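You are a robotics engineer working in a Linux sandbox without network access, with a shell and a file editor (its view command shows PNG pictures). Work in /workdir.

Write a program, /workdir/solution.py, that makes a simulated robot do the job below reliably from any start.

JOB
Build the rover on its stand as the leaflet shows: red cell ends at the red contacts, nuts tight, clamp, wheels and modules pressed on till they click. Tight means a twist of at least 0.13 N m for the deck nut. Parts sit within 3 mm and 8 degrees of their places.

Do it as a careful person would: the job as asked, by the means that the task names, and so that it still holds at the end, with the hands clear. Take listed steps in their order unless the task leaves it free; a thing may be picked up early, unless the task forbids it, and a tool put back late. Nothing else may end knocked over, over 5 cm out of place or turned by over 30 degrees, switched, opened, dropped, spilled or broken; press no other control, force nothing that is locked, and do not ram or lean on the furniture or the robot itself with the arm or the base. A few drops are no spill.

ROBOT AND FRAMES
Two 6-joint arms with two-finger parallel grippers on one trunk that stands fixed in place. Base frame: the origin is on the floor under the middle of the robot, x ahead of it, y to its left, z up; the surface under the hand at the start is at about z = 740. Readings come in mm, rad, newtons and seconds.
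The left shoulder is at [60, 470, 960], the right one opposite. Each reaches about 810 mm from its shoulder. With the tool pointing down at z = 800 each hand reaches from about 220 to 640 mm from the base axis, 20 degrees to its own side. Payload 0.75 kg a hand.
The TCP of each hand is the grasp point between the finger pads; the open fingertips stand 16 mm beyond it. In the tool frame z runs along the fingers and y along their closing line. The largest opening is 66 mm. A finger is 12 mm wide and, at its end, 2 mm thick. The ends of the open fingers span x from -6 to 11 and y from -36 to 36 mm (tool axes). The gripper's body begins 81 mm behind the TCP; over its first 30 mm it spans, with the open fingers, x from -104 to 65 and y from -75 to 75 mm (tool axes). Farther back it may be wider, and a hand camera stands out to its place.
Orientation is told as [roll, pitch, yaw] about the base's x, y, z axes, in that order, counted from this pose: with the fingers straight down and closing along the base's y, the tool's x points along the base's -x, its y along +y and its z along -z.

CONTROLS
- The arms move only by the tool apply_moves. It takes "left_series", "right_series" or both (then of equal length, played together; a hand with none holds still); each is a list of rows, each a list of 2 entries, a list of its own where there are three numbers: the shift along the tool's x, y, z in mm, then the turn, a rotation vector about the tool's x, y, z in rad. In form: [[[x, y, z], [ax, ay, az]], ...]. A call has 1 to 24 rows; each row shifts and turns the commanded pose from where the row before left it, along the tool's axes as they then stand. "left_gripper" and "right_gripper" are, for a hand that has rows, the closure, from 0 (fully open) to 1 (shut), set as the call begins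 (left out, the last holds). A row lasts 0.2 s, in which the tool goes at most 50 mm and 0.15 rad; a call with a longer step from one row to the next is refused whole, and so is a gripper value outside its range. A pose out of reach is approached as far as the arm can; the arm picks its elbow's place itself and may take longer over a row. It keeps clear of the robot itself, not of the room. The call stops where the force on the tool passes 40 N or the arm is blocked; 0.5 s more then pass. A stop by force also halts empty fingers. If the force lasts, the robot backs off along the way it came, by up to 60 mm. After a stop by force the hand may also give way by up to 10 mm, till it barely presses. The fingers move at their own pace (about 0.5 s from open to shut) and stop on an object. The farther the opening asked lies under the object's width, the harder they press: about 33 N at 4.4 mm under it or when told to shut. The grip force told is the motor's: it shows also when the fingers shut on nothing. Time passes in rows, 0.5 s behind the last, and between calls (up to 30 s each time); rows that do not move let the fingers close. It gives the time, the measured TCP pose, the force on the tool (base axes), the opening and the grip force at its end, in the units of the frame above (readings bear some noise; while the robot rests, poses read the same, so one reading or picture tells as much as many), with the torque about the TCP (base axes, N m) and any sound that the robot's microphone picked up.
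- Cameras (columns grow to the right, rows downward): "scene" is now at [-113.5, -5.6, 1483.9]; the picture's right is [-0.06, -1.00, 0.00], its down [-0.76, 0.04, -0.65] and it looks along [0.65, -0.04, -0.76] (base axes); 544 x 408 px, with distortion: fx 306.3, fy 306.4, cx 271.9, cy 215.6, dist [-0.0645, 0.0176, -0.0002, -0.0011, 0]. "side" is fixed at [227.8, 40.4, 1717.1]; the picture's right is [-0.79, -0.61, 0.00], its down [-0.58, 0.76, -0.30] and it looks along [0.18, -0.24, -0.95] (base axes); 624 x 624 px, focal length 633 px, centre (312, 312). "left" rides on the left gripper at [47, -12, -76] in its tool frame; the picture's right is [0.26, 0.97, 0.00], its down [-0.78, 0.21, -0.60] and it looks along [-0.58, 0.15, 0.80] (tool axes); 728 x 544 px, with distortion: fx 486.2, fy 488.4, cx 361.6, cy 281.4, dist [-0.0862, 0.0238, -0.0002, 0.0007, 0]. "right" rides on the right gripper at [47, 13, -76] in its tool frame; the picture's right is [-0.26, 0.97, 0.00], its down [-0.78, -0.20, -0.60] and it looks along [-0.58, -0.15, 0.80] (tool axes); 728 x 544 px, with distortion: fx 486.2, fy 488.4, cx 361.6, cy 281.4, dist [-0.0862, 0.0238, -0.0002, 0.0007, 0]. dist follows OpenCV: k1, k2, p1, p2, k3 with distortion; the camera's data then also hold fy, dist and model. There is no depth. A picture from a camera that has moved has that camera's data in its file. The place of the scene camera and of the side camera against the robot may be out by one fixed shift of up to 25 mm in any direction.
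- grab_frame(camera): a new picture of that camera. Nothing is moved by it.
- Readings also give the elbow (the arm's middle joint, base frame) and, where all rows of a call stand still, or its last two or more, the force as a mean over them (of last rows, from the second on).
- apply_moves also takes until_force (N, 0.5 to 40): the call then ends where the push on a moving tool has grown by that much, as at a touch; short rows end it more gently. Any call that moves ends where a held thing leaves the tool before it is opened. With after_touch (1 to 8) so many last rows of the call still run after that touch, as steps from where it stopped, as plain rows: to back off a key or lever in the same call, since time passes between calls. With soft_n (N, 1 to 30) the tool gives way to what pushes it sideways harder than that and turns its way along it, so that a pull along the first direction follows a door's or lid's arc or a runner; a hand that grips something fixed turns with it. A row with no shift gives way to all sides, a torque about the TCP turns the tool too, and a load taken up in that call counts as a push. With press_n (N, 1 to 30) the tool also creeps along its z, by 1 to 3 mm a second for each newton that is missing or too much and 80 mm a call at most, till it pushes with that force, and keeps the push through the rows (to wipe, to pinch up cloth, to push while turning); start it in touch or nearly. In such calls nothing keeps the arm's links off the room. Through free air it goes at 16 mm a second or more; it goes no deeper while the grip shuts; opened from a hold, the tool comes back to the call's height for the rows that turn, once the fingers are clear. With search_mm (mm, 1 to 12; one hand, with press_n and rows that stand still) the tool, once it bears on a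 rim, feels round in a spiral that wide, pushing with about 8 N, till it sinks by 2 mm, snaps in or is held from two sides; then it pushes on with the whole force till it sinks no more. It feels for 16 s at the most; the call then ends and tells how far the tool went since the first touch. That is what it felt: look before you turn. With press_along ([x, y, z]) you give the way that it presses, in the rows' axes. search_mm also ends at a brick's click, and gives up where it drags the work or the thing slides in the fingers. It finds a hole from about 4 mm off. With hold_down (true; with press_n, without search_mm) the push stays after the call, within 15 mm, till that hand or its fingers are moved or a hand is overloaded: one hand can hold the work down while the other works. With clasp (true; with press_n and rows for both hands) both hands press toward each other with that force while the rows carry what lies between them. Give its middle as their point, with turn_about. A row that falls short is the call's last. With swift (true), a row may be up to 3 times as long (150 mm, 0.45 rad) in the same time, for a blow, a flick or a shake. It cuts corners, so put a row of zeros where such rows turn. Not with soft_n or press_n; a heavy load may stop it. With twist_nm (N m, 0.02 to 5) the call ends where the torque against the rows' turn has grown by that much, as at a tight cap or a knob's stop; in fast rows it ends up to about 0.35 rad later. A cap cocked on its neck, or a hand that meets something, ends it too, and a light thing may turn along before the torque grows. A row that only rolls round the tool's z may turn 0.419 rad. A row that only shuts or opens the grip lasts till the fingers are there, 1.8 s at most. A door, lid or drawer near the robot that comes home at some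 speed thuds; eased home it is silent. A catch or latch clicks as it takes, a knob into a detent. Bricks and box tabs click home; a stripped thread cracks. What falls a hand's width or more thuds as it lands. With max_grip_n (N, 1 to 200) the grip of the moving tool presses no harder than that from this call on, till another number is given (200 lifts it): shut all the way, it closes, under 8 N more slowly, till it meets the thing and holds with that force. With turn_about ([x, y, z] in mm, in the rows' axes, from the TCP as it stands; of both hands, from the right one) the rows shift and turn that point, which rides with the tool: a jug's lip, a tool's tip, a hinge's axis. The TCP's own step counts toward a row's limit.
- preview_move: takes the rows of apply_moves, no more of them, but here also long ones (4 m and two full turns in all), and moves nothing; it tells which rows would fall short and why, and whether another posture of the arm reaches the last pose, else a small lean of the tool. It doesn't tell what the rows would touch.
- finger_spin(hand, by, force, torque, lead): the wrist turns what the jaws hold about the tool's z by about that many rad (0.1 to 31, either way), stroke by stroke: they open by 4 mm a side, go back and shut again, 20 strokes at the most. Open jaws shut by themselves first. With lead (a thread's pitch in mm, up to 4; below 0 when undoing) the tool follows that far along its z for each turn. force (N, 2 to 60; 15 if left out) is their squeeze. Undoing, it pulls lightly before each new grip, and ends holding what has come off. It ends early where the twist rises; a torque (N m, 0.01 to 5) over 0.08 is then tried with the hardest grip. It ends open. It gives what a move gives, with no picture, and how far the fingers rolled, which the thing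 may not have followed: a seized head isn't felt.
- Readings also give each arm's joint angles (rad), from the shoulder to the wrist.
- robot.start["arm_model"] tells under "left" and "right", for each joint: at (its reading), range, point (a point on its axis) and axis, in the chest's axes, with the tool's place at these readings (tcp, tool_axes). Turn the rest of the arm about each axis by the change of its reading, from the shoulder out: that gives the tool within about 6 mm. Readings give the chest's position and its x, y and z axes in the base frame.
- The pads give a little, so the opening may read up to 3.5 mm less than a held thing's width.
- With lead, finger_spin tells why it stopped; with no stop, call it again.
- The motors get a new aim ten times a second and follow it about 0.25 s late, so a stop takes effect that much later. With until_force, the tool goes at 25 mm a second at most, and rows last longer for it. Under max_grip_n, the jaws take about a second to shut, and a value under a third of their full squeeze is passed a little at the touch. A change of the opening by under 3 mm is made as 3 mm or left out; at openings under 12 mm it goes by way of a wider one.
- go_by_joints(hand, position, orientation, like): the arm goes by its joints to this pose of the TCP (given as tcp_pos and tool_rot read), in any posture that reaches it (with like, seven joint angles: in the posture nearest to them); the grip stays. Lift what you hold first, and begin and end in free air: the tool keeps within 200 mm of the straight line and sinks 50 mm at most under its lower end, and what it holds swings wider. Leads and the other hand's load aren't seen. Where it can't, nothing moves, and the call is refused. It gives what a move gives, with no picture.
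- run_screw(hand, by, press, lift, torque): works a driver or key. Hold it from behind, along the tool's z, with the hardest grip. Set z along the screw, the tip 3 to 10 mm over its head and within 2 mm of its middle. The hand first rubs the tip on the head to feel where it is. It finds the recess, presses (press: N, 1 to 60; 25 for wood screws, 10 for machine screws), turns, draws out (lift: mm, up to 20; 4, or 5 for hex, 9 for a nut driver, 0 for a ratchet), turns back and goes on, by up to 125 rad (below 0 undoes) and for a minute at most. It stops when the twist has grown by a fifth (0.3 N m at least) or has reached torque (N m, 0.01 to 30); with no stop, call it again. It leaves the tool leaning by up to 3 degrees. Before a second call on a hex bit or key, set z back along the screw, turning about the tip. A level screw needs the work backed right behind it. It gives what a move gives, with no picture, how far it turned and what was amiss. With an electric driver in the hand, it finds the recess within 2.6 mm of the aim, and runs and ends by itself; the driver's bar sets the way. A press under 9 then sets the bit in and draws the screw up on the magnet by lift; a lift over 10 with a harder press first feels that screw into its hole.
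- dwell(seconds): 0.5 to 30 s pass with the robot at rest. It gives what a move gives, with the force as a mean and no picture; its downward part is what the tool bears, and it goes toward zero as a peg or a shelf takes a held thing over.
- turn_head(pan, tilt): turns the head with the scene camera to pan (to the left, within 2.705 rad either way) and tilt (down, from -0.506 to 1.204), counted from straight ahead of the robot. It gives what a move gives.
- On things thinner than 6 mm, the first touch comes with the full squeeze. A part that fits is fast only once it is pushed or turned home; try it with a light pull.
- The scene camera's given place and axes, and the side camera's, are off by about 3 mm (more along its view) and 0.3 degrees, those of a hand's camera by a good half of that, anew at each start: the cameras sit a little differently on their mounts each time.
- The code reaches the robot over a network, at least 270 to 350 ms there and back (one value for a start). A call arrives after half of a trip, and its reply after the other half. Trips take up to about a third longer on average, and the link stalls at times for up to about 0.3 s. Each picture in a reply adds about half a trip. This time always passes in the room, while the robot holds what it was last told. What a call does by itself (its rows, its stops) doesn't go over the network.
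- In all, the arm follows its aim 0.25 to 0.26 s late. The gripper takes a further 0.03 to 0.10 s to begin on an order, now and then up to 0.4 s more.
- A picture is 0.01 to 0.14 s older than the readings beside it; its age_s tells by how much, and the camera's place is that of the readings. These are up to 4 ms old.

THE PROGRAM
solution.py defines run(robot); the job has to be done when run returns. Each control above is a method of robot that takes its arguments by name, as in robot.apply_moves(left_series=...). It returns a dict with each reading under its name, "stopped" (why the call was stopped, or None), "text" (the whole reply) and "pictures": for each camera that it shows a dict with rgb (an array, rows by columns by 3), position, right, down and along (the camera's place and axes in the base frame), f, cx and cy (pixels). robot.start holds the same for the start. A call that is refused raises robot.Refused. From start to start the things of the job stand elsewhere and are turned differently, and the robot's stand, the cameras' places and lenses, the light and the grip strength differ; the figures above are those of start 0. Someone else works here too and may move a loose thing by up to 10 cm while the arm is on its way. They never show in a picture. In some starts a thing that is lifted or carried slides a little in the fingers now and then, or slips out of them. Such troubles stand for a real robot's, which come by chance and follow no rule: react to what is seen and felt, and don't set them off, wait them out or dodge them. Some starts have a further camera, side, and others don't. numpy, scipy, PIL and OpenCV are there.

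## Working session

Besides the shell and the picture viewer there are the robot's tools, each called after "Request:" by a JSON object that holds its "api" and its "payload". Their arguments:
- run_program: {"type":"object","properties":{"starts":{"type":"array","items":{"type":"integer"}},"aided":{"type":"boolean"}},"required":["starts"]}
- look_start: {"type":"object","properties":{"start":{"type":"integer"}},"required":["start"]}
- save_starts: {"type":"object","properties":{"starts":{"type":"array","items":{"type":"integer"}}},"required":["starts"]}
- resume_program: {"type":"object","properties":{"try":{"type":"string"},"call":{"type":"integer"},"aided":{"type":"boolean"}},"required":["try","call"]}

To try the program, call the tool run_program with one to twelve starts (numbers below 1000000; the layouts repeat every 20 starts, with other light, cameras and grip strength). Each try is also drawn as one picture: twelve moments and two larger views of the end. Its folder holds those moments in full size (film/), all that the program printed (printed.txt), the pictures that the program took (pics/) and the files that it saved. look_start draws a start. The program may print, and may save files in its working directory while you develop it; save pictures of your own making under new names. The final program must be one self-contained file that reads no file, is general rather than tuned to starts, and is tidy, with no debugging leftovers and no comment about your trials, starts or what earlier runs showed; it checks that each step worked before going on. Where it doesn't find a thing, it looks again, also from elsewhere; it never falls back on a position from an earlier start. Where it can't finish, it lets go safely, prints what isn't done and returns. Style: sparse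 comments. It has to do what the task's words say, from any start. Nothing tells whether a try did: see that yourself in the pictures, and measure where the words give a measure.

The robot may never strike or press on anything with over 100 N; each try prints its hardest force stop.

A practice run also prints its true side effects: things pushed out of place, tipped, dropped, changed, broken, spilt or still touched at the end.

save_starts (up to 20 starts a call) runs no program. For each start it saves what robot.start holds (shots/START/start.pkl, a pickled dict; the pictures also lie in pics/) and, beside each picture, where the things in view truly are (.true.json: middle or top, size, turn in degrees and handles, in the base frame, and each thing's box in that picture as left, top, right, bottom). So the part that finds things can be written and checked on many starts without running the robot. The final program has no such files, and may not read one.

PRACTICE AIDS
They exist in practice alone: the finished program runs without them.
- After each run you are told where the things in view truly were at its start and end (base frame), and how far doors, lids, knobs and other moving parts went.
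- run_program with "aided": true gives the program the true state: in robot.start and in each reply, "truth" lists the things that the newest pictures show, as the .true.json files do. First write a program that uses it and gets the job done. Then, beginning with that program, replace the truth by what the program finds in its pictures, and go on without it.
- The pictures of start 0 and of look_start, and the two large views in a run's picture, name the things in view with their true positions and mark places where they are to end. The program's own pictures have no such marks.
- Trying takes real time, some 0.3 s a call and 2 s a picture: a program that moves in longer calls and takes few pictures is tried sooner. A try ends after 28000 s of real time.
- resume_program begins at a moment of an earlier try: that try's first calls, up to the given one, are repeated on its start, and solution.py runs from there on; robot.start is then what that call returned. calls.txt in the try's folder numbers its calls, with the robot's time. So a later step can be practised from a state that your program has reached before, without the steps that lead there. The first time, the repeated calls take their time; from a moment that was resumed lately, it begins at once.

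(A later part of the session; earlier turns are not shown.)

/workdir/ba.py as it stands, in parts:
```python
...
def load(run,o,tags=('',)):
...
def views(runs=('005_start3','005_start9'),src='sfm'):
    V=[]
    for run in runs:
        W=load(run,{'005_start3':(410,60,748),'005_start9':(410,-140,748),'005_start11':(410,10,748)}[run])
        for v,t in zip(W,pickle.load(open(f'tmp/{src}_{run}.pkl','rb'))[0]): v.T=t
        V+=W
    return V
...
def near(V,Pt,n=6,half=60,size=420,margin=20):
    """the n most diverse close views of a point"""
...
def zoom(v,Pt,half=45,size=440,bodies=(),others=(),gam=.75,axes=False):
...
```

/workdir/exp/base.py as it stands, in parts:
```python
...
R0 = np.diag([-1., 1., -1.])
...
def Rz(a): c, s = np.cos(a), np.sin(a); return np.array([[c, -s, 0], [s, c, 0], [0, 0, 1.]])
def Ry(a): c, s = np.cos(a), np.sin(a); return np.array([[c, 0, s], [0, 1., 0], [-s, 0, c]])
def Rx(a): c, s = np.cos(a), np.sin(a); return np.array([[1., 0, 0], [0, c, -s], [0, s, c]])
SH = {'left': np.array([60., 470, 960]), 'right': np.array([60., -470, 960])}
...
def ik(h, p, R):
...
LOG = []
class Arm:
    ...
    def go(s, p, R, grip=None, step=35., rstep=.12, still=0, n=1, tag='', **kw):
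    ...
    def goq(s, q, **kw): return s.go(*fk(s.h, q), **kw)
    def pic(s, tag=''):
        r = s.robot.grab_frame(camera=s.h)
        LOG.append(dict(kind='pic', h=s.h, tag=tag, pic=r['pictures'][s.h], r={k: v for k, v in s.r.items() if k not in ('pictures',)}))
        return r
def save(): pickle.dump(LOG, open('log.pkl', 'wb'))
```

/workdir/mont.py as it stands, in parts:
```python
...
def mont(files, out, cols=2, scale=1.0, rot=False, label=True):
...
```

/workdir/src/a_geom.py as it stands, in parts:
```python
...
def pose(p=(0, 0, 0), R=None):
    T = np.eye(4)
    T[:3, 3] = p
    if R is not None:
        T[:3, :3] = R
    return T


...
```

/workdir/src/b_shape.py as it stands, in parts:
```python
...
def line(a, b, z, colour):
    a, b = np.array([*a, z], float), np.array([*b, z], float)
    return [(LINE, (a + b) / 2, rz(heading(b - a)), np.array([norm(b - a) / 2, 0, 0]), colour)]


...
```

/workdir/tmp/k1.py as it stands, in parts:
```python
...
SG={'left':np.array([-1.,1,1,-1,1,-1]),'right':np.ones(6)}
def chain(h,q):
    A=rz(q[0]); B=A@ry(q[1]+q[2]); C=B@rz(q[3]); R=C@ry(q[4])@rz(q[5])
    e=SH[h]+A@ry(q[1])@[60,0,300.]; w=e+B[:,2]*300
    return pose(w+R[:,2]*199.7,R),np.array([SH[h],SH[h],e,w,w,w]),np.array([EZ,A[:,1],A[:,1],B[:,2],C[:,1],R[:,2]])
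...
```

View /workdir/tmp/m.png

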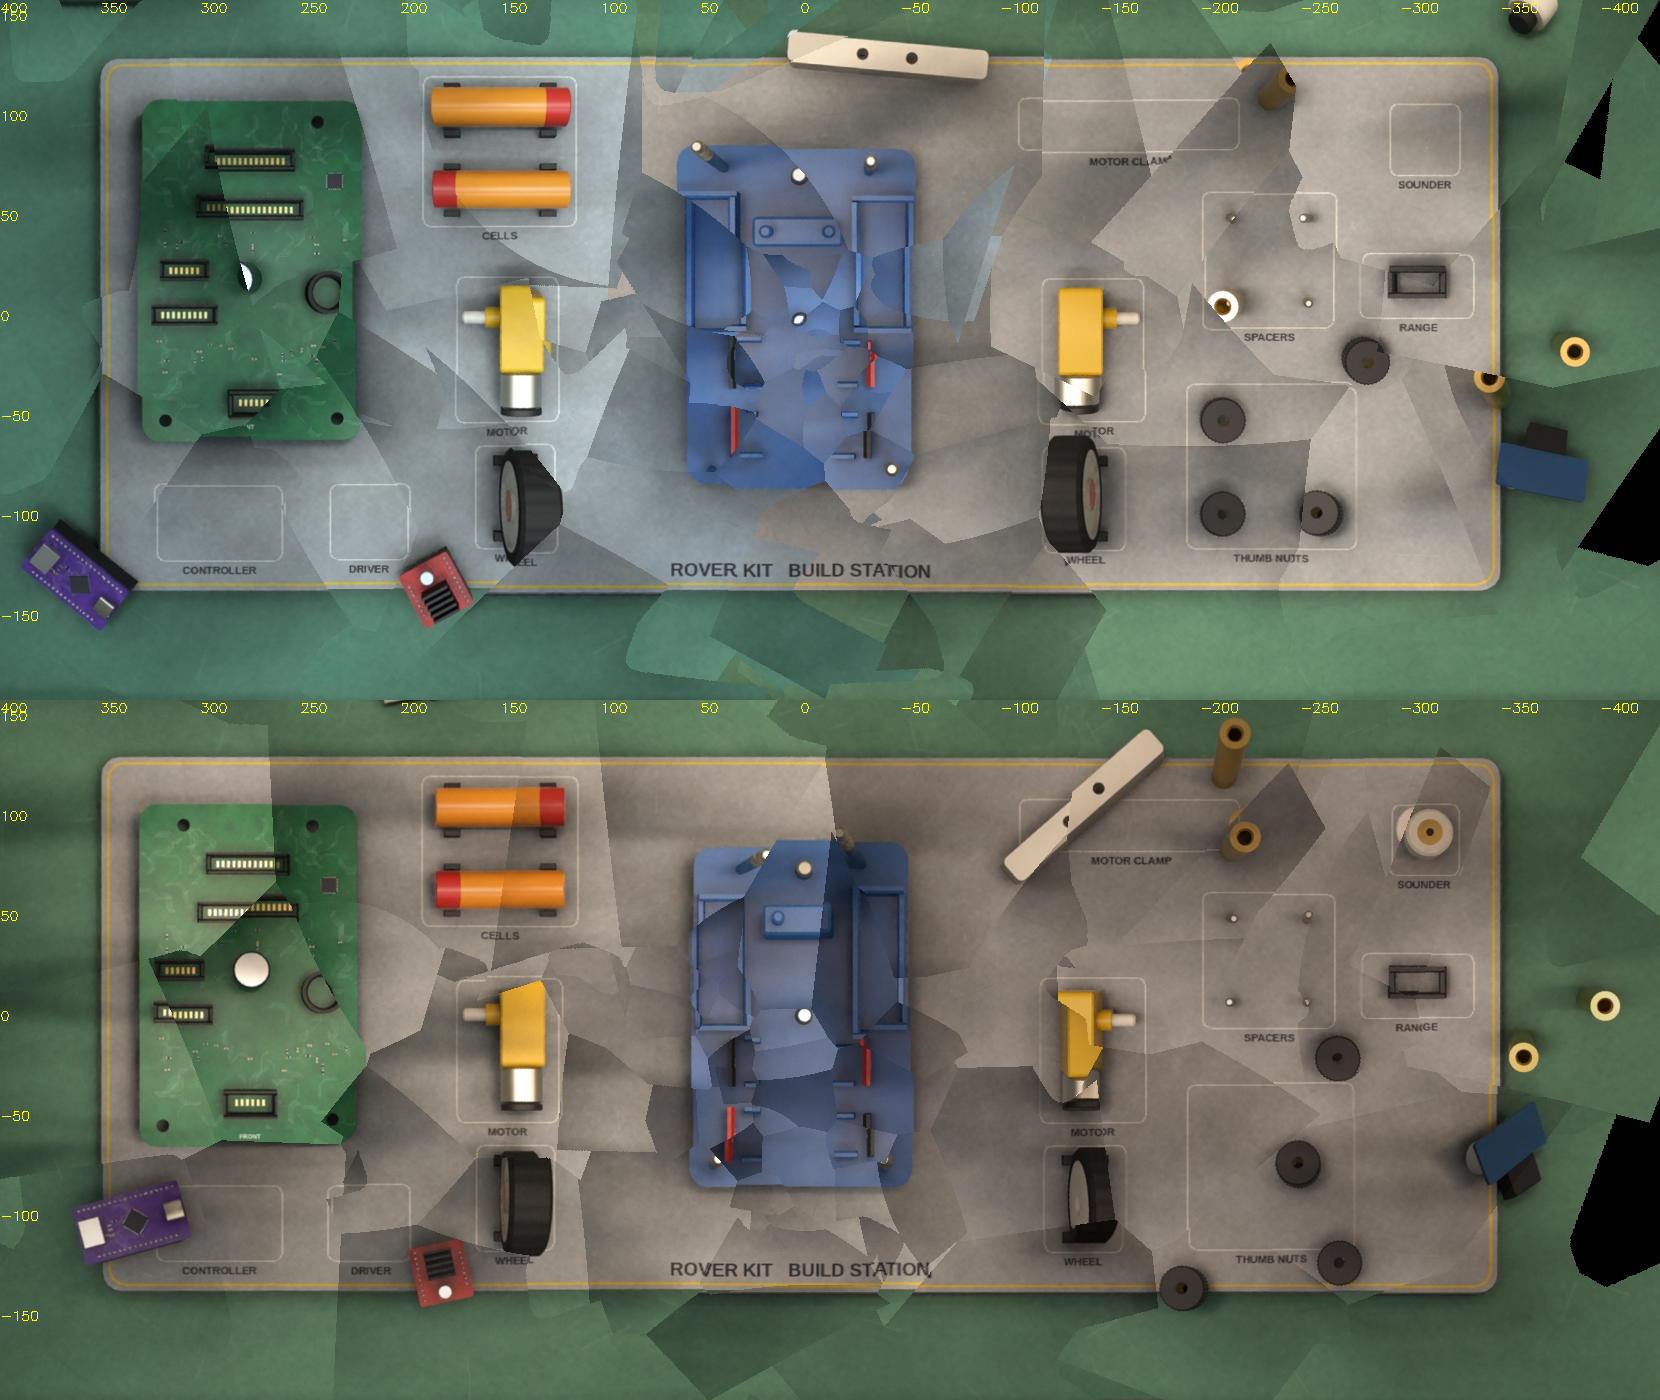

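```bash
cd /workdir && cat > tmp/v1.py <<'E'
from models import *
V3=views(('005_start3',),'ba'); V9=views(('005_start9',),'ba'); ims=[]
for V,Pt,h in ((V3,(-127,360,5),35),(V9,(-105,335,8),35),(V3,(-133,182,8),28),(V9,(-127,180,8),28),(V3,(-72,-370,0),32),(V9,(-65,-352,4),32),(V9,(92,-310,8),22),(V3,(152,-365,0),25)):
    N=near(V,Pt,3,margin=8); N+=N[:3-len(N)]*3
    ims+=[zoom(v,Pt,h,310) for v in N[:3]]
mont(ims,'tmp/m.png',6)
E
./py tmp/v1.py
```

```text
(no output)
```

View /workdir/tmp/m.png

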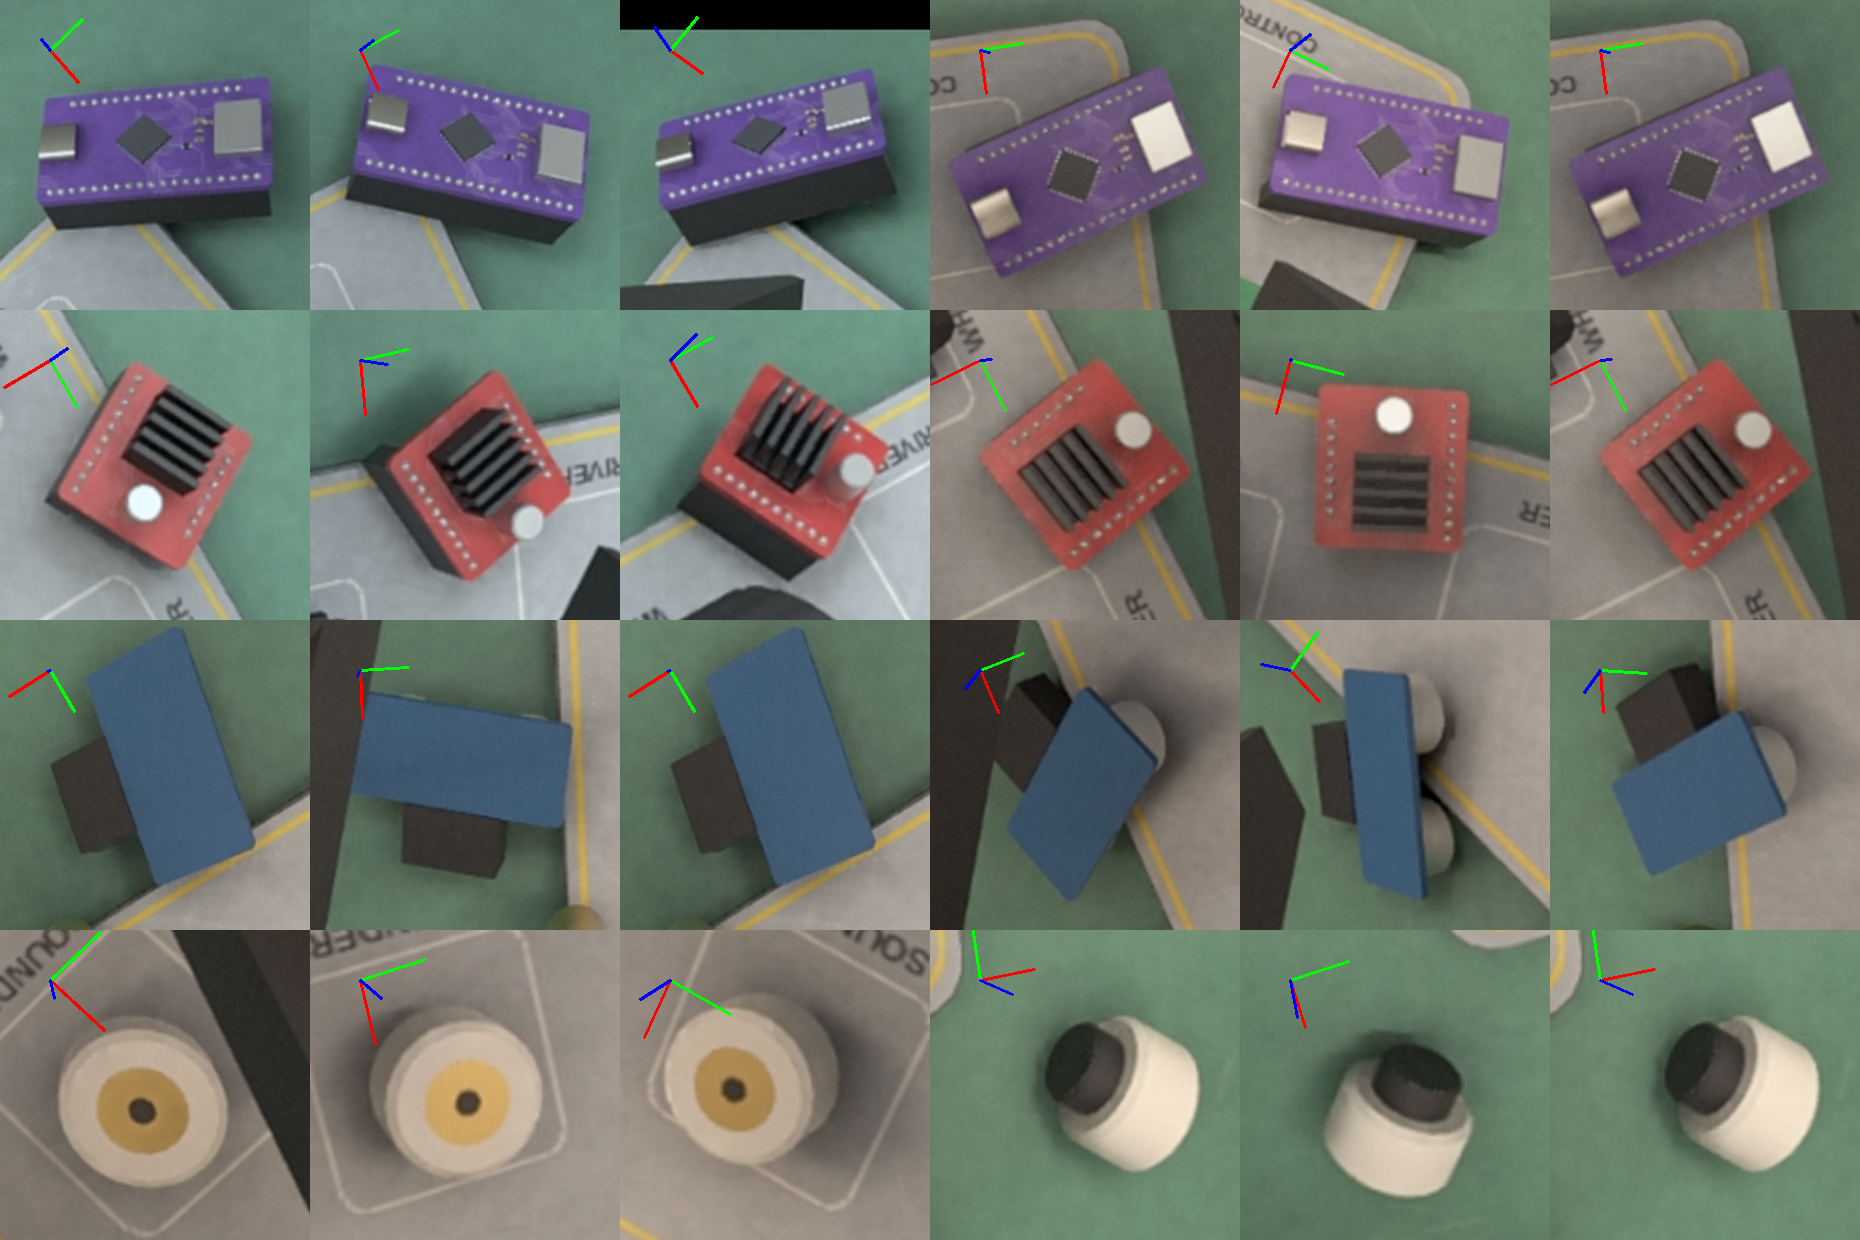

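```bash
cd /workdir
cat > exp/e4.py <<'E'
def run(robot):
    start = int(os.getcwd().split('start')[-1])
    A = {h: Arm(robot, h) for h in SH}
    def sync(a, p, R):
        r = robot.go_by_joints(hand=a.h, position=list(map(float, p)), orientation=list(Rot.from_matrix(R @ R0).as_euler('xyz')))
        a.p, a.R, a.r = np.array(p, float), R, r
        print(r['text'][:200])
    rng = np.random.default_rng(start)
    if start == 9:
        sync(A['left'], [330, 330, 1000], R0); sync(A['right'], [380, -130, 930], R0)
        a, b = A['left'], A['right']
        cam = np.array([47, -12., -76]); look = np.array([-.58, .15, .8]); down = np.array([-.78, .21, -.6])
        for Rb, pb in ((R0, [380, -130, 930]), (Rx(1.2) @ R0, [380, -60, 980])):
            b.go(pb, Rb); mid = b.p + b.R @ [0, 0, -90]
            best = None
            for k in range(60000):
                R = Rot.random(random_state=rng).as_matrix(); v = R @ (look - .12 * down)
                if abs(v[2] + .05) > .1 or v[1] > -.9: continue
                p = mid - v * 330 - R @ cam; q = ik('left', p, R)
                if q is None or q[4] < .3 or abs(q[3]) > 2.5 or p[2] < 900 or (p - R[:, 2] * 200)[2] < 920: continue
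                c = np.abs(q - ik('left', a.p, a.R)).sum()
                if best is None or c < best[0]: best = c, q
            q0 = ik('left', a.p, a.R)
            for f in np.linspace(0, 1, 6)[1:]: a.goq(q0 + (best[1] - q0) * f)
            q = ik('right', b.p, b.R); q0 = q.copy()
            for t in np.linspace(-2.9, 2.6, 8):
                n = int(abs(t - q[5]) / .8) + 1
                for x in np.linspace(q[5], t, n + 1)[1:]: q[5] = x; b.goq(q)
                a.r = robot.dwell(seconds=1); a.pic()
            for x in np.linspace(q[5], q0[5], 6)[1:]: q[5] = x; b.goq(q)
    else:
        a = A['right']; sync(A['left'], [330, 330, 1000], R0)
        for p, R in (([470, -150, 880], R0), ([350, -480, 880], Rx(.3) @ R0), ([600, -100, 900], Ry(-.5) @ Rz(-.4) @ R0)):
            sync(a, p, R); q0 = ik('right', a.p, a.R)
            LOG.append(dict(kind='dwell', h='right', p=a.p, R=a.R, r=robot.dwell(seconds=30)))
            for k in range(70):
                q = q0 + rng.normal(size=6) * [.008, .022, .02, .015, .02, .015] * rng.choice([.3, 1, 1.6])
                a.goq(q, still=int(rng.choice([0, 0, 1, 3])), n=int(rng.choice([1, 1, 4])))
                if k % 5 == 4: LOG.append(dict(kind='dwell', h='right', p=a.p, R=a.R, r=robot.dwell(seconds=float(rng.choice([.5, 2, 5])))))
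        print(a.r['text'])
    save()
E
cat exp/base.py exp/e4.py > solution.py
```

```text
(no output)
```

Request:
{"api": "run_program", "payload": {"starts": [9,4,8], "aided": true}}

```text
start 9: the program ran to its end; ended at 127 s after 78 calls; force stops 0; side effects: none; picture: runs/006_start9/film.png
truly, at the start (base frame, mm): gear motor middle [396.0, 9.0, 759.0], turned 167.0 degrees; rover cell middle [476.0, 10.0, 757.0], turned 13.0 degrees; gear motor middle [396.0, -289.0, 759.0], turned 13.0 degrees; rover cell middle [516.0, 10.0, 757.0], turned -167.0 degrees; deck spacer middle [535.0, -352.0, 765.0], turned -50.0 degrees; deck spacer middle [421.0, -536.0, 757.0], turned 98.0 degrees; deck spacer middle [497.0, -356.0, 765.0], turned -162.0 degrees; deck spacer middle [398.0, -500.0, 757.0], turned -52.0 degrees; rover deck middle [433.0, 135.0, 772.0], turned -90.0 degrees; rover wheel middle [322.0, 2.0, 774.0], turned 69.0 degrees; rover wheel middle [322.0, -282.0, 774.0], turned 114.0 degrees; motor clamp middle [516.0, -281.0, 753.0], turned -49.0 degrees; deck nut middle [338.0, -389.0, 754.0], turned 6.0 degrees; deck nut middle [393.0, -408.0, 754.0], turned -38.0 degrees; deck nut middle [277.0, -333.0, 754.0], turned 11.0 degrees; deck nut middle [290.0, -409.0, 754.0], turned 85.0 degrees
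truly, at the end (base frame, mm): gear motor middle [396.0, 9.0, 759.0], turned 167.0 degrees; rover cell middle [476.0, 10.0, 757.0], turned 13.0 degrees; gear motor middle [396.0, -289.0, 759.0], turned 13.0 degrees; rover cell middle [516.0, 10.0, 757.0], turned -167.0 degrees; deck spacer middle [535.0, -352.0, 765.0], turned -50.0 degrees; deck spacer middle [421.0, -536.0, 757.0], turned 98.0 degrees; deck spacer middle [497.0, -356.0, 765.0], turned -162.0 degrees; deck spacer middle [398.0, -500.0, 757.0], turned -52.0 degrees; rover deck middle [433.0, 135.0, 772.0], turned -90.0 degrees; rover wheel middle [322.0, 2.0, 774.0], turned 69.0 degrees; rover wheel middle [322.0, -282.0, 774.0], turned 114.0 degrees; motor clamp middle [516.0, -281.0, 753.0], turned -49.0 degrees; deck nut middle [338.0, -389.0, 754.0], turned 6.0 degrees; deck nut middle [393.0, -408.0, 754.0], turned -38.0 degrees; deck nut middle [277.0, -333.0, 754.0], turned 11.0 degrees; deck nut middle [290.0, -409.0, 754.0], turned 85.0 degrees
t: 2.1
left_tcp_pos: [329.7, 329.5, 994.1]
left_tool_rot: [0.009, 0.018, -0.002]
left_force: [3.6, -0.3, 0.9]
left_moment: [0.04, 0.06, -0.02]
left_gripper_width: 65.9
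left_grasp_force: 0.0
left_joint
t: 3.5
left_tcp_pos: [329.5, 329.6, 993.9]
left_tool_rot: [0.009, 0.018, -0.003]
left_force: [4.1, -2.3, 0.4]
left_moment: [0.08, 0.08, -0.03]
left_gripper_width: 65.9
left_grasp_force: 0.1
left_joint

start 4: the program ran to its end; ended at 559 s after 259 calls; force stops 0; side effects: none; picture: runs/006_start4/film.png
truly, at the start (base frame, mm): gear motor middle [446.0, 9.0, 759.0], turned 167.0 degrees; rover cell middle [526.0, 10.0, 757.0], turned 7.0 degrees; gear motor middle [446.0, -289.0, 759.0], turned 13.0 degrees; rover cell middle [566.0, 10.0, 757.0], turned -173.0 degrees; deck spacer middle [575.0, -411.0, 765.0], turned -119.0 degrees; deck spacer middle [510.0, -545.0, 757.0], turned -134.0 degrees; deck spacer middle [499.0, -327.0, 765.0], turned -128.0 degrees; deck spacer middle [427.0, -473.0, 765.0], turned -62.0 degrees; rover deck middle [483.0, 135.0, 772.0], turned -90.0 degrees; rover wheel middle [372.0, 2.0, 774.0], turned 71.0 degrees; rover wheel middle [372.0, -282.0, 774.0], turned 111.0 degrees; motor clamp middle [560.0, -305.0, 753.0], turned -90.0 degrees; deck nut middle [412.0, -350.0, 754.0], turned -90.0 degrees; deck nut middle [429.0, -556.0, 746.0], turned 88.0 degrees; deck nut middle [364.0, -350.0, 754.0], turned -90.0 degrees; deck nut middle [335.0, -475.0, 754.0], turned 80.0 degrees
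truly, at the end (base frame, mm): gear motor middle [446.0, 9.0, 759.0], turned 167.0 degrees; rover cell middle [526.0, 10.0, 757.0], turned 7.0 degrees; gear motor middle [446.0, -289.0, 759.0], turned 13.0 degrees; rover cell middle [566.0, 10.0, 757.0], turned -173.0 degrees; deck spacer middle [575.0, -411.0, 765.0], turned -119.0 degrees; deck spacer middle [510.0, -545.0, 757.0], turned -134.0 degrees; deck spacer middle [499.0, -327.0, 765.0], turned -128.0 degrees; deck spacer middle [427.0, -473.0, 765.0], turned -62.0 degrees; rover deck middle [483.0, 135.0, 772.0], turned -90.0 degrees; rover wheel middle [372.0, 2.0, 774.0], turned 71.0 degrees; rover wheel middle [372.0, -282.0, 774.0], turned 111.0 degrees; motor clamp middle [560.0, -305.0, 753.0], turned -90.0 degrees; deck nut middle [412.0, -350.0, 754.0], turned -90.0 degrees; deck nut middle [429.0, -556.0, 746.0], turned 88.0 degrees; deck nut middle [364.0, -350.0, 754.0], turned -90.0 degrees; deck nut middle [335.0, -475.0, 754.0], turned 80.0 degrees
t: 2.2
left_tcp_pos: [329.6, 329.5, 994.1]
left_tool_rot: [0.012, 0.023, -0.002]
left_force: [3.0, -2.0, -0.3]
left_moment: [0.11, 0.07, -0.02]
left_gripper_width: 66.0
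left_grasp_force: 0.0
left_join
t: 3.9
left_tcp_pos: [329.3, 329.9, 993.7]
left_tool_rot: [0.012, 0.025, -0.002]
left_force: [2.2, -1.6, 0.7]
left_moment: [0.09, 0.1, -0.01]
left_gripper_width: 66.0
left_grasp_force: 0.0
left_joint 
t: 198.8
left_tcp_pos: [328.5, 330.8, 995.9]
left_tool_rot: [0.007, 0.016, 0.0]
left_force: [-0.5, 0.8, 0.6]
left_moment: [0.01, 0.03, -0.02]
left_gripper_width: 66.0
left_grasp_force: 0.1
left_joint 
t: 376.3
left_tcp_pos: [328.5, 330.9, 995.9]
left_tool_rot: [0.007, 0.016, 0.0]
left_force: [-0.5, 0.3, -0.8]
left_moment: [0.01, 0.0, -0.04]
left_gripper_width: 66.0
left_grasp_force: 0.1
left_joint 
t: 553.0
left_tcp_pos: [328.5, 330.9, 995.9]
left_tool_rot: [0.007, 0.016, 0.0]
left_force: [0.3, -0.2, 0.7]
left_moment: [0.01, 0.04, 0.0]
left_gripper_width: 66.0
left_grasp_force: 0.0
left_joint angles: [0.476, -0.15, 0.0, 1.957, 0.002, 1.353, 0.475]
left_elbow: [73.1, 463.9, 1266.1]
right_tcp_pos: [590.5, -109.4, 854.2]
right_tool_rot: [0.167, -0.384, -0.485]
right_force: [7.4, 6.3, -0.9]
right_moment: [-0.06, -0.02, 0.05]
right_gripper_width: 66.0
right_grasp_force: 0.1
right_joint angles: [0.682, 0.981, 0.0, 0.724, -0.305, 1.141, 1.222]
right_elbow: [278.9, -292.1, 1076.9]
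right joints allow a turn about the tool's z of: [1.745, -4.189]
chest position: [-0.1, 0.1, 960.0]
chest axes: [[1.0, 0.0, 0.0], [0.0, 1.0, 0.0], [0.0, 0.0, 1.0]]
head pan, tilt: [-0.199, 1.005]

start 8: the program ran to its end; ended at 581 s after 259 calls; force stops 0; side effects: none; picture: runs/006_start8/film.png
truly, at the start (base frame, mm): gear motor middle [446.0, 9.0, 759.0], turned 167.0 degrees; rover cell middle [526.0, 10.0, 757.0], turned 8.0 degrees; gear motor middle [446.0, -289.0, 759.0], turned 13.0 degrees; rover cell middle [566.0, 10.0, 757.0], turned -172.0 degrees; deck spacer middle [558.0, -407.0, 765.0], turned 36.0 degrees; deck spacer middle [473.0, -498.0, 757.0], turned -23.0 degrees; deck spacer middle [470.0, -355.0, 765.0], turned -90.0 degrees; deck spacer middle [435.0, -471.0, 765.0], turned -18.0 degrees; rover deck middle [483.0, 135.0, 772.0], turned -90.0 degrees; rover wheel middle [372.0, 2.0, 774.0], turned 72.0 degrees; rover wheel middle [372.0, -282.0, 774.0], turned 109.0 degrees; motor clamp middle [562.0, -290.0, 753.0], turned 76.0 degrees; deck nut middle [423.0, -354.0, 754.0], turned 100.0 degrees; deck nut middle [412.0, -400.0, 754.0], turned -90.0 degrees; deck nut middle [364.0, -350.0, 754.0], turned -90.0 degrees; deck nut middle [336.0, -451.0, 754.0], turned 148.0 degrees
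truly, at the end (base frame, mm): gear motor middle [446.0, 9.0, 759.0], turned 167.0 degrees; rover cell middle [526.0, 10.0, 757.0], turned 8.0 degrees; gear motor middle [446.0, -289.0, 759.0], turned 13.0 degrees; rover cell middle [566.0, 10.0, 757.0], turned -172.0 degrees; deck spacer middle [558.0, -407.0, 765.0], turned 36.0 degrees; deck spacer middle [473.0, -498.0, 757.0], turned -23.0 degrees; deck spacer middle [470.0, -355.0, 765.0], turned -90.0 degrees; deck spacer middle [435.0, -471.0, 765.0], turned -18.0 degrees; rover deck middle [483.0, 135.0, 772.0], turned -90.0 degrees; rover wheel middle [372.0, 2.0, 774.0], turned 72.0 degrees; rover wheel middle [372.0, -282.0, 774.0], turned 109.0 degrees; motor clamp middle [562.0, -290.0, 753.0], turned 76.0 degrees; deck nut middle [423.0, -354.0, 754.0], turned 100.0 degrees; deck nut middle [412.0, -400.0, 754.0], turned -90.0 degrees; deck nut middle [364.0, -350.0, 754.0], turned -90.0 degrees; deck nut middle [336.0, -451.0, 754.0], turned 148.0 degrees
t: 1.9
left_tcp_pos: [329.8, 329.7, 994.7]
left_tool_rot: [0.009, 0.021, -0.002]
left_force: [2.4, -1.8, 0.5]
left_moment: [0.06, 0.11, 0.04]
left_gripper_width: 66.0
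left_grasp_force: 0.1
left_joint 
t: 3.6
left_tcp_pos: [329.4, 330.1, 994.2]
left_tool_rot: [0.009, 0.021, -0.002]
left_force: [3.3, -1.2, 0.7]
left_moment: [0.05, 0.07, 0.0]
left_gripper_width: 66.0
left_grasp_force: 0.2
left_joint a
t: 196.3
left_tcp_pos: [328.7, 330.7, 996.1]
left_tool_rot: [0.009, 0.016, -0.002]
left_force: [0.6, 0.0, 0.3]
left_moment: [-0.02, 0.03, 0.01]
left_gripper_width: 66.0
left_grasp_force: 0.1
left_join
t: 388.6
left_tcp_pos: [328.7, 330.8, 996.1]
left_tool_rot: [0.009, 0.016, -0.002]
left_force: [-0.5, -0.7, 0.0]
left_moment: [-0.03, -0.02, 0.05]
left_gripper_width: 66.0
left_grasp_force: 0.1
left_j
t: 579.5
left_tcp_pos: [328.7, 330.7, 996.1]
left_tool_rot: [0.009, 0.016, -0.002]
left_force: [-0.3, -0.1, -0.7]
left_moment: [0.0, -0.01, -0.01]
left_gripper_width: 66.0
left_grasp_force: 0.1
left_joint angles: [0.478, -0.148, 0.0, 1.953, 0.0, 1.354, 0.475]
left_elbow: [73.0, 463.0, 1265.9]
right_tcp_pos: [591.6, -100.9, 890.3]
right_tool_rot: [0.18, -0.436, -0.445]
right_force: [7.4, 5.9, -0.2]
right_moment: [-0.02, 0.02, 0.03]
right_gripper_width: 66.0
right_grasp_force: 0.0
right_joint angles: [0.702, 0.946, 0.0, 0.686, -0.337, 1.171, 1.183]
right_elbow: [273.0, -291.0, 1086.9]
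right joints allow a turn about the tool's z of: [1.745, -4.189]
chest position: [0.1, 0.1, 960.0]
chest axes: [[1.0, 0.0, 0.0], [0.0, 1.0, 0.0], [0.0, 0.0, 1.0]]
head pan, tilt: [-0.298, 0.738]
```

```bash
cd /workdir && cat > tmp/j1.py <<'E'
import sys; sys.path.insert(0,'tmp')
from k1 import *
def tauof(T,pt,ax):
    com=[(pt[1]+pt[2])/2,(pt[2]+pt[3])/2,T[:3,3]-T[:3,2]*110]; ms=[.8,.6,.9]
    return np.array([sum(m*9.81*np.cross(c-pt[j],-EZ)@ax[j] for c,m in list(zip(com,ms))[[0,0,1,2,2,2][j]:]) for j in range(6)])/1e3
def rows(run,h='right'):
    out=[]
    for l in pickle.load(open(f'runs/{run}/log.pkl','rb')):
        if l['kind']=='pic' or l['h']!=h: continue
        r=l['r']; Tm=pose(r[h+'_tcp_pos'],Rotation.from_euler('xyz',r[h+'_tool_rot']).as_matrix()@DOWN)
        q=ik(h,Tm); qc=ik(h,pose(l['p'],l['R'])); T,pt,ax=chain(h,q)
        J=np.c_[np.cross(ax,T[:3,3]-pt)/1e3,ax]
        out.append(P(kind=l['kind'],t=r['t'],q=q,qc=qc,tau=J@np.r_[r[h+'_force'],r[h+'_moment']],g=tauof(T,pt,ax),qj=np.array(r[h+'_joint angles'])[[0,1,3,4,5,6]]*SG[h]))
    return out
if __name__=='__main__':
  for run in ('006_start4','006_start8'):
    R=rows(run); n=len(R)//3
    for k in range(3):
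        S=R[k*n:(k+1)*n]; e=np.array([s.q-s.qc for s in S]); tau=np.array([s.tau for s in S])
        fits=[np.polyfit(tau[:,j],e[:,j],1) for j in range(6)]
        print(run,k,'sag',e[0]*1e3,'g',S[0].g,'\n   K',np.array([1/f[0] for f in fits]),'off',np.array([f[1] for f in fits])*1e3,'res',np.array([np.std(np.polyval(f,tau[:,j])-e[:,j]) for j,f in enumerate(fits)])*1e3,'\n   range',e.min(0)*1e3,e.max(0)*1e3, 'q-qj',np.std([s.q-s.qj for s in S],0)*1e3)
  for s in R[:26]: print(s.kind,round(s.t,1),(s.qc-R[0].qc)*1e3,(s.q-R[0].q)*1e3)
E
./py tmp/j1.py
```

```text
006_start4 0 sag [ 1.66  8.64 11.58 -2.15 -3.37  1.19] g [ 0.    7.71  3.37  0.   -0.01 -0.  ] 
   K [ 335.61  123.1   280.73   78.87  534.73 -473.88] off [-0.68 22.21  6.11 -0.4   2.67 -0.88] res [ 2.71 11.71  5.74  2.87  4.79  3.65] 
   range [ -7.34   0.    -8.26  -6.63 -11.32  -8.49] [ 5.98 42.91 28.33  6.38 17.52 11.21] q-qj [0.62 0.8  1.1  0.84 1.09 0.86]
006_start4 1 sag [ 3.15 11.92  6.31 -7.31 -1.6   4.55] g [ 0.    3.91  2.64 -0.17 -0.11  0.  ] 
   K [600.57  80.92 132.99 119.78 582.47 234.66] off [-0.85  9.11  6.29 -1.77  0.69 -0.57] res [3.72 6.82 4.57 3.18 4.08 4.41] 
   range [ -8.02  -3.25 -10.82  -9.8  -10.48 -11.69] [ 6.4  26.8  19.97  7.79  8.44 10.75] q-qj [0.72 0.76 0.81 0.93 1.02 1.17]
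006_start4 2 sag [ 1.08 11.35 16.08 -1.07 -5.79  0.03] g [ 0.    9.02  3.8   0.24  0.26 -0.  ] 
   K [-7031.73   484.57   747.25   123.53   764.98    32.36] off [-0.65 24.34  6.94  3.52  4.27 -1.9 ] res [ 2.25 13.13  8.71  3.09  5.65  3.99] 
   range [ -5.41   1.2  -10.33  -3.92  -6.22 -10.08] [ 4.94 47.93 33.73 11.18 15.75  6.18] q-qj [0.62 1.34 2.33 0.93 1.76 0.98]
006_start8 0 sag [ 0.31 14.23  4.6  -0.27  0.37 -1.7 ] g [ 0.    7.73  3.37  0.   -0.02  0.  ] 
   K [1887.07   78.13  234.8  -399.4   535.83   31.7 ] off [-0.7  18.23  8.93 -0.06  0.61 -0.78] res [ 2.09 11.3   5.57  3.13  6.17  3.71] 
   range [ -5.77  -1.6   -5.17  -7.48 -13.71  -9.73] [ 4.36 40.5  27.53  6.4  13.54  8.91] q-qj [0.63 0.85 1.22 0.86 1.19 0.76]
006_start8 1 sag [ 0.16 12.78  6.65 -2.71 -1.04  1.7 ] g [ 0.    3.91  2.64 -0.17 -0.11 -0.  ] 
   K [698.94  66.72 136.79 108.05 428.49  64.35] off [-0.94 10.31  5.79 -1.43  1.4   0.16] res [3.25 6.41 3.4  3.49 4.21 4.91] 
   range [ -8.31  -2.9   -7.53  -8.91  -6.89 -11.89] [ 5.3  23.54 15.47  8.39  9.59 10.78] q-qj [0.94 0.73 0.83 0.91 0.91 1.27]
006_start8 2 sag [ 0.81 17.    2.18  1.86  6.39 -4.25] g [ 0.    9.03  3.8   0.24  0.25 -0.  ] 
   K [6761.04 1575.16  387.03  173.97 2010.18   21.06] off [-0.05 22.91 11.07  1.17  0.61  1.78] res [ 2.13 14.92 11.42  3.44  8.    4.82] 
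   range [ -4.28  -4.96 -15.72  -6.94 -16.24  -9.63] [ 5.71 49.65 35.63  7.86 15.89 12.68] q-qj [0.66 1.18 2.42 1.02 1.71 1.11]
dwell 34.5 [0. 0. 0. 0. 0. 0.] [0. 0. 0. 0. 0. 0.]
move 35.6 [-13.91 -29.41 -27.22  -5.27 -46.25  -2.83] [-14.74  -4.16 -25.55  -0.65 -33.08  -1.92]
move 37.9 [ 7.65 30.63 15.35 -0.8  17.2  22.58] [ 3.39 23.71 13.13 -1.44 12.04 16.76]
move 39.6 [  4.88  -0.94  28.8  -12.55  -6.03   5.44] [ 4.01 21.81 25.35 -7.77 -0.36  9.34]
move 40.7 [  2.88  -2.61  -4.79  -2.33   4.38 -27.25] [  4.13  14.56  12.13  -5.13  -0.92 -20.79]
move 42.4 [-11.03 -78.9   -2.62  34.98 -16.6   37.23] [ -7.72 -54.03   3.18  30.52 -11.28  35.11]
dwell 48.4 [-11.03 -78.9   -2.62  34.98 -16.6   37.23] [ -8.72 -57.13   0.26  30.89 -10.95  36.97]
move 49.7 [-5.92 -8.15  7.12 -3.68 -9.06 -6.02] [ -9.31 -21.09   9.46   0.65 -10.39  -2.4 ]
move 51.0 [  6.98  21.76 -18.64  -2.35 -22.68   1.08] [  5.86  14.   -10.27  -1.08 -18.11   3.26]
move 52.3 [-9.6  46.72  0.65  9.65 50.76 11.79] [-10.29  30.88   8.16   9.9   36.68   9.95]
move 53.5 [-1.79  7.22 -1.98  7.93 -2.07 -1.59] [-3.74 29.9   7.84  8.08  5.89  4.09]
move 55.2 [  8.01   6.58  43.89 -13.28   9.29  46.51] [  6.58  24.03  44.19 -10.98   1.77  45.07]
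dwell 56.6 [  8.01   6.58  43.89 -13.28   9.29  46.51] [  6.73  24.81  42.93 -11.2    5.07  45.14]
move 57.8 [ 20.12  19.48 -20.3  -49.5   76.58  10.33] [ 17.68  24.49 -12.42 -45.47  73.34  18.37]
move 59.5 [ 23.28  18.29   1.59 -21.64  11.78 -11.68] [ 20.22  24.41  -3.6  -23.    16.24  -3.05]
move 60.8 [-20.77 -17.27   5.12 -30.02   2.36  15.92] [-24.24   6.85   2.97 -27.79   1.37  15.55]
move 62.5 [-1.49  6.21 -9.21 -1.35 -2.52  0.65] [-4.51  7.61 -6.1  -4.22  2.97  3.6 ]
move 63.6 [ -8.86  44.88   3.55 -20.13 -17.83   1.46] [ -5.98  41.99  -6.22 -20.    -8.22   3.55]
dwell 69.6 [ -8.86  44.88   3.55 -20.13 -17.83   1.46] [ -7.33  44.26  -5.09 -21.68 -10.4    3.73]
move 71.5 [  9.11 -48.34 -25.42  20.47  54.43  -2.03] [  8.27 -24.67 -24.25  15.13  51.42   1.85]
move 73.2 [-13.72   9.78   7.46  24.22   9.55  -6.39] [-14.33  -0.92   6.77  24.87  13.54  -4.18]
move 74.3 [-14.42  28.66 -21.53 -21.85 -11.76   1.1 ] [-14.25  17.58  -9.93 -15.49  -3.86  -2.89]
move 75.6 [ 1.77  6.44 -0.63 -4.42  5.52  1.24] [-0.27 18.43 -3.66 -6.39  0.13  1.35]
move 77.3 [ -7.91   3.15 -27.44 -10.22 -34.26   6.03] [-10.03  17.83 -24.51  -7.08 -24.79   3.08]
dwell 80.3 [ -7.91   3.15 -27.44 -10.22 -34.26   6.03] [ -9.79  18.27 -28.04  -7.36 -25.29   3.37]
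move 81.4 [ 3.47 -2.33 -1.74  9.09 -7.81  3.28] [ -0.7   17.43  -5.93   6.75 -11.43   2.38]
```

```bash
cd /workdir && cat > tmp/j2.py <<'E'
import sys; sys.path.insert(0,'tmp')
from j1 import *
R=rows('006_start8'); n=len(R)//3
def plot(series,W=1500,H=230):
    im=np.full((H,W,3),255,'u1'); lo=min(np.min(y) for x,y,c in series); hi=max(np.max(y) for x,y,c in series); x0=min(np.min(x) for x,y,c in series); x1=max(np.max(x) for x,y,c in series)
    f=lambda x,y:np.c_[(x-x0)/(x1-x0)*(W-20)+10,H-10-(y-lo)/(hi-lo)*(H-20)].astype(np.int32)
    cv2.polylines(im,[f(np.array([x0,x1]),np.zeros(2))],0,(200,200,200))
    for x,y,c in series:
        cv2.polylines(im,[f(x,y)],0,c,1,cv2.LINE_AA)
        for u in f(x,y): cv2.circle(im,tuple(u),2,c,-1)
    cv2.putText(im,'%.1f..%.1f'%(lo,hi),(5,15),0,.5,0); return im
if __name__=='__main__':
    S=R[:n]; t=np.array([s.t for s in S]); qc=np.array([s.qc-S[0].qc for s in S])*1e3; q=np.array([s.qj-S[0].qc for s in S])*1e3; tau=np.array([s.tau for s in S])
    ims=[]
    for j in (0,1,2):
        ims.append(plot([(t,qc[:,j],(0,0,255)),(t,q[:,j],(255,0,0))])); ims.append(plot([(t,(q-qc)[:,j],(255,0,0)),(t,tau[:,j]*4,(0,150,0))],H=170))
    cv2.imwrite('tmp/m.png',np.vstack(ims))
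E
./py tmp/j2.py
```

```text
(no output)
```

View /workdir/tmp/m.png

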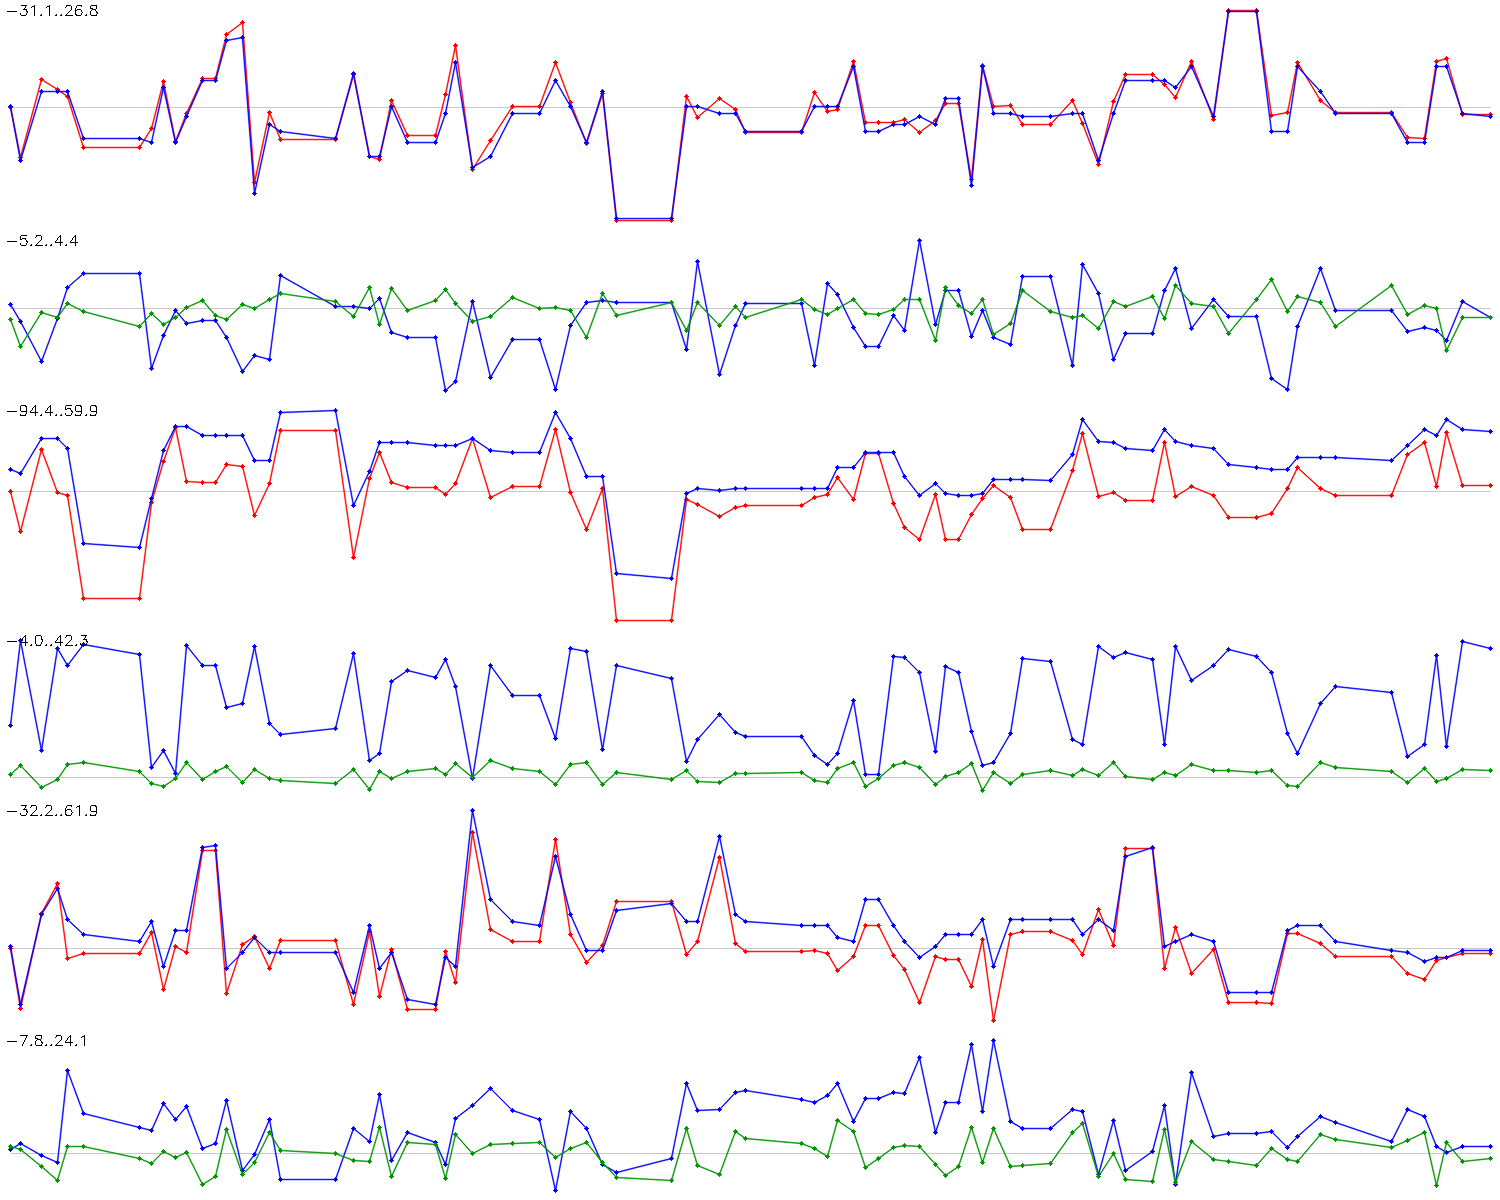

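```bash
cd /workdir && cat > tmp/j3.py <<'E'
import sys; sys.path.insert(0,'tmp')
from j1 import *
ims=[]
for j in range(6):
  for k in range(3):
    im=np.full((220,500,3),255,'u1'); sx=[40,100,80,60,70,60][j]; c=[0,20,8,0,0,0][j]; sy=[10,35,28,15,20,15][j]
    cv2.line(im,(250,0),(250,220),(200,200,200)); cv2.line(im,(0,110),(500,110),(200,200,200)); cv2.rectangle(im,(0,0),(499,219),0)
    for run,col in (('006_start4',(0,0,255)),('006_start8',(255,0,0))):
        R=rows(run); n=len(R)//3; S=R[k*n:(k+1)*n]
        for a,b in zip(S,S[1:]):
            x=(b.qc-a.qj)[j]*1e3+c; y=(b.qj-b.qc)[j]*1e3-c
            if b.kind=='move': cv2.circle(im,(int(250+x/sx*250),int(110-y/sy*110)),3,col,-1 if b.t-a.t>1.6 else 1)
    cv2.putText(im,f'q{j+1} x+-{sx} y {c}+-{sy}',(5,15),0,.5,0); ims.append(im)
mont(ims,'tmp/m.png',3)
E
./py tmp/j3.py
```

```text
(no output)
```

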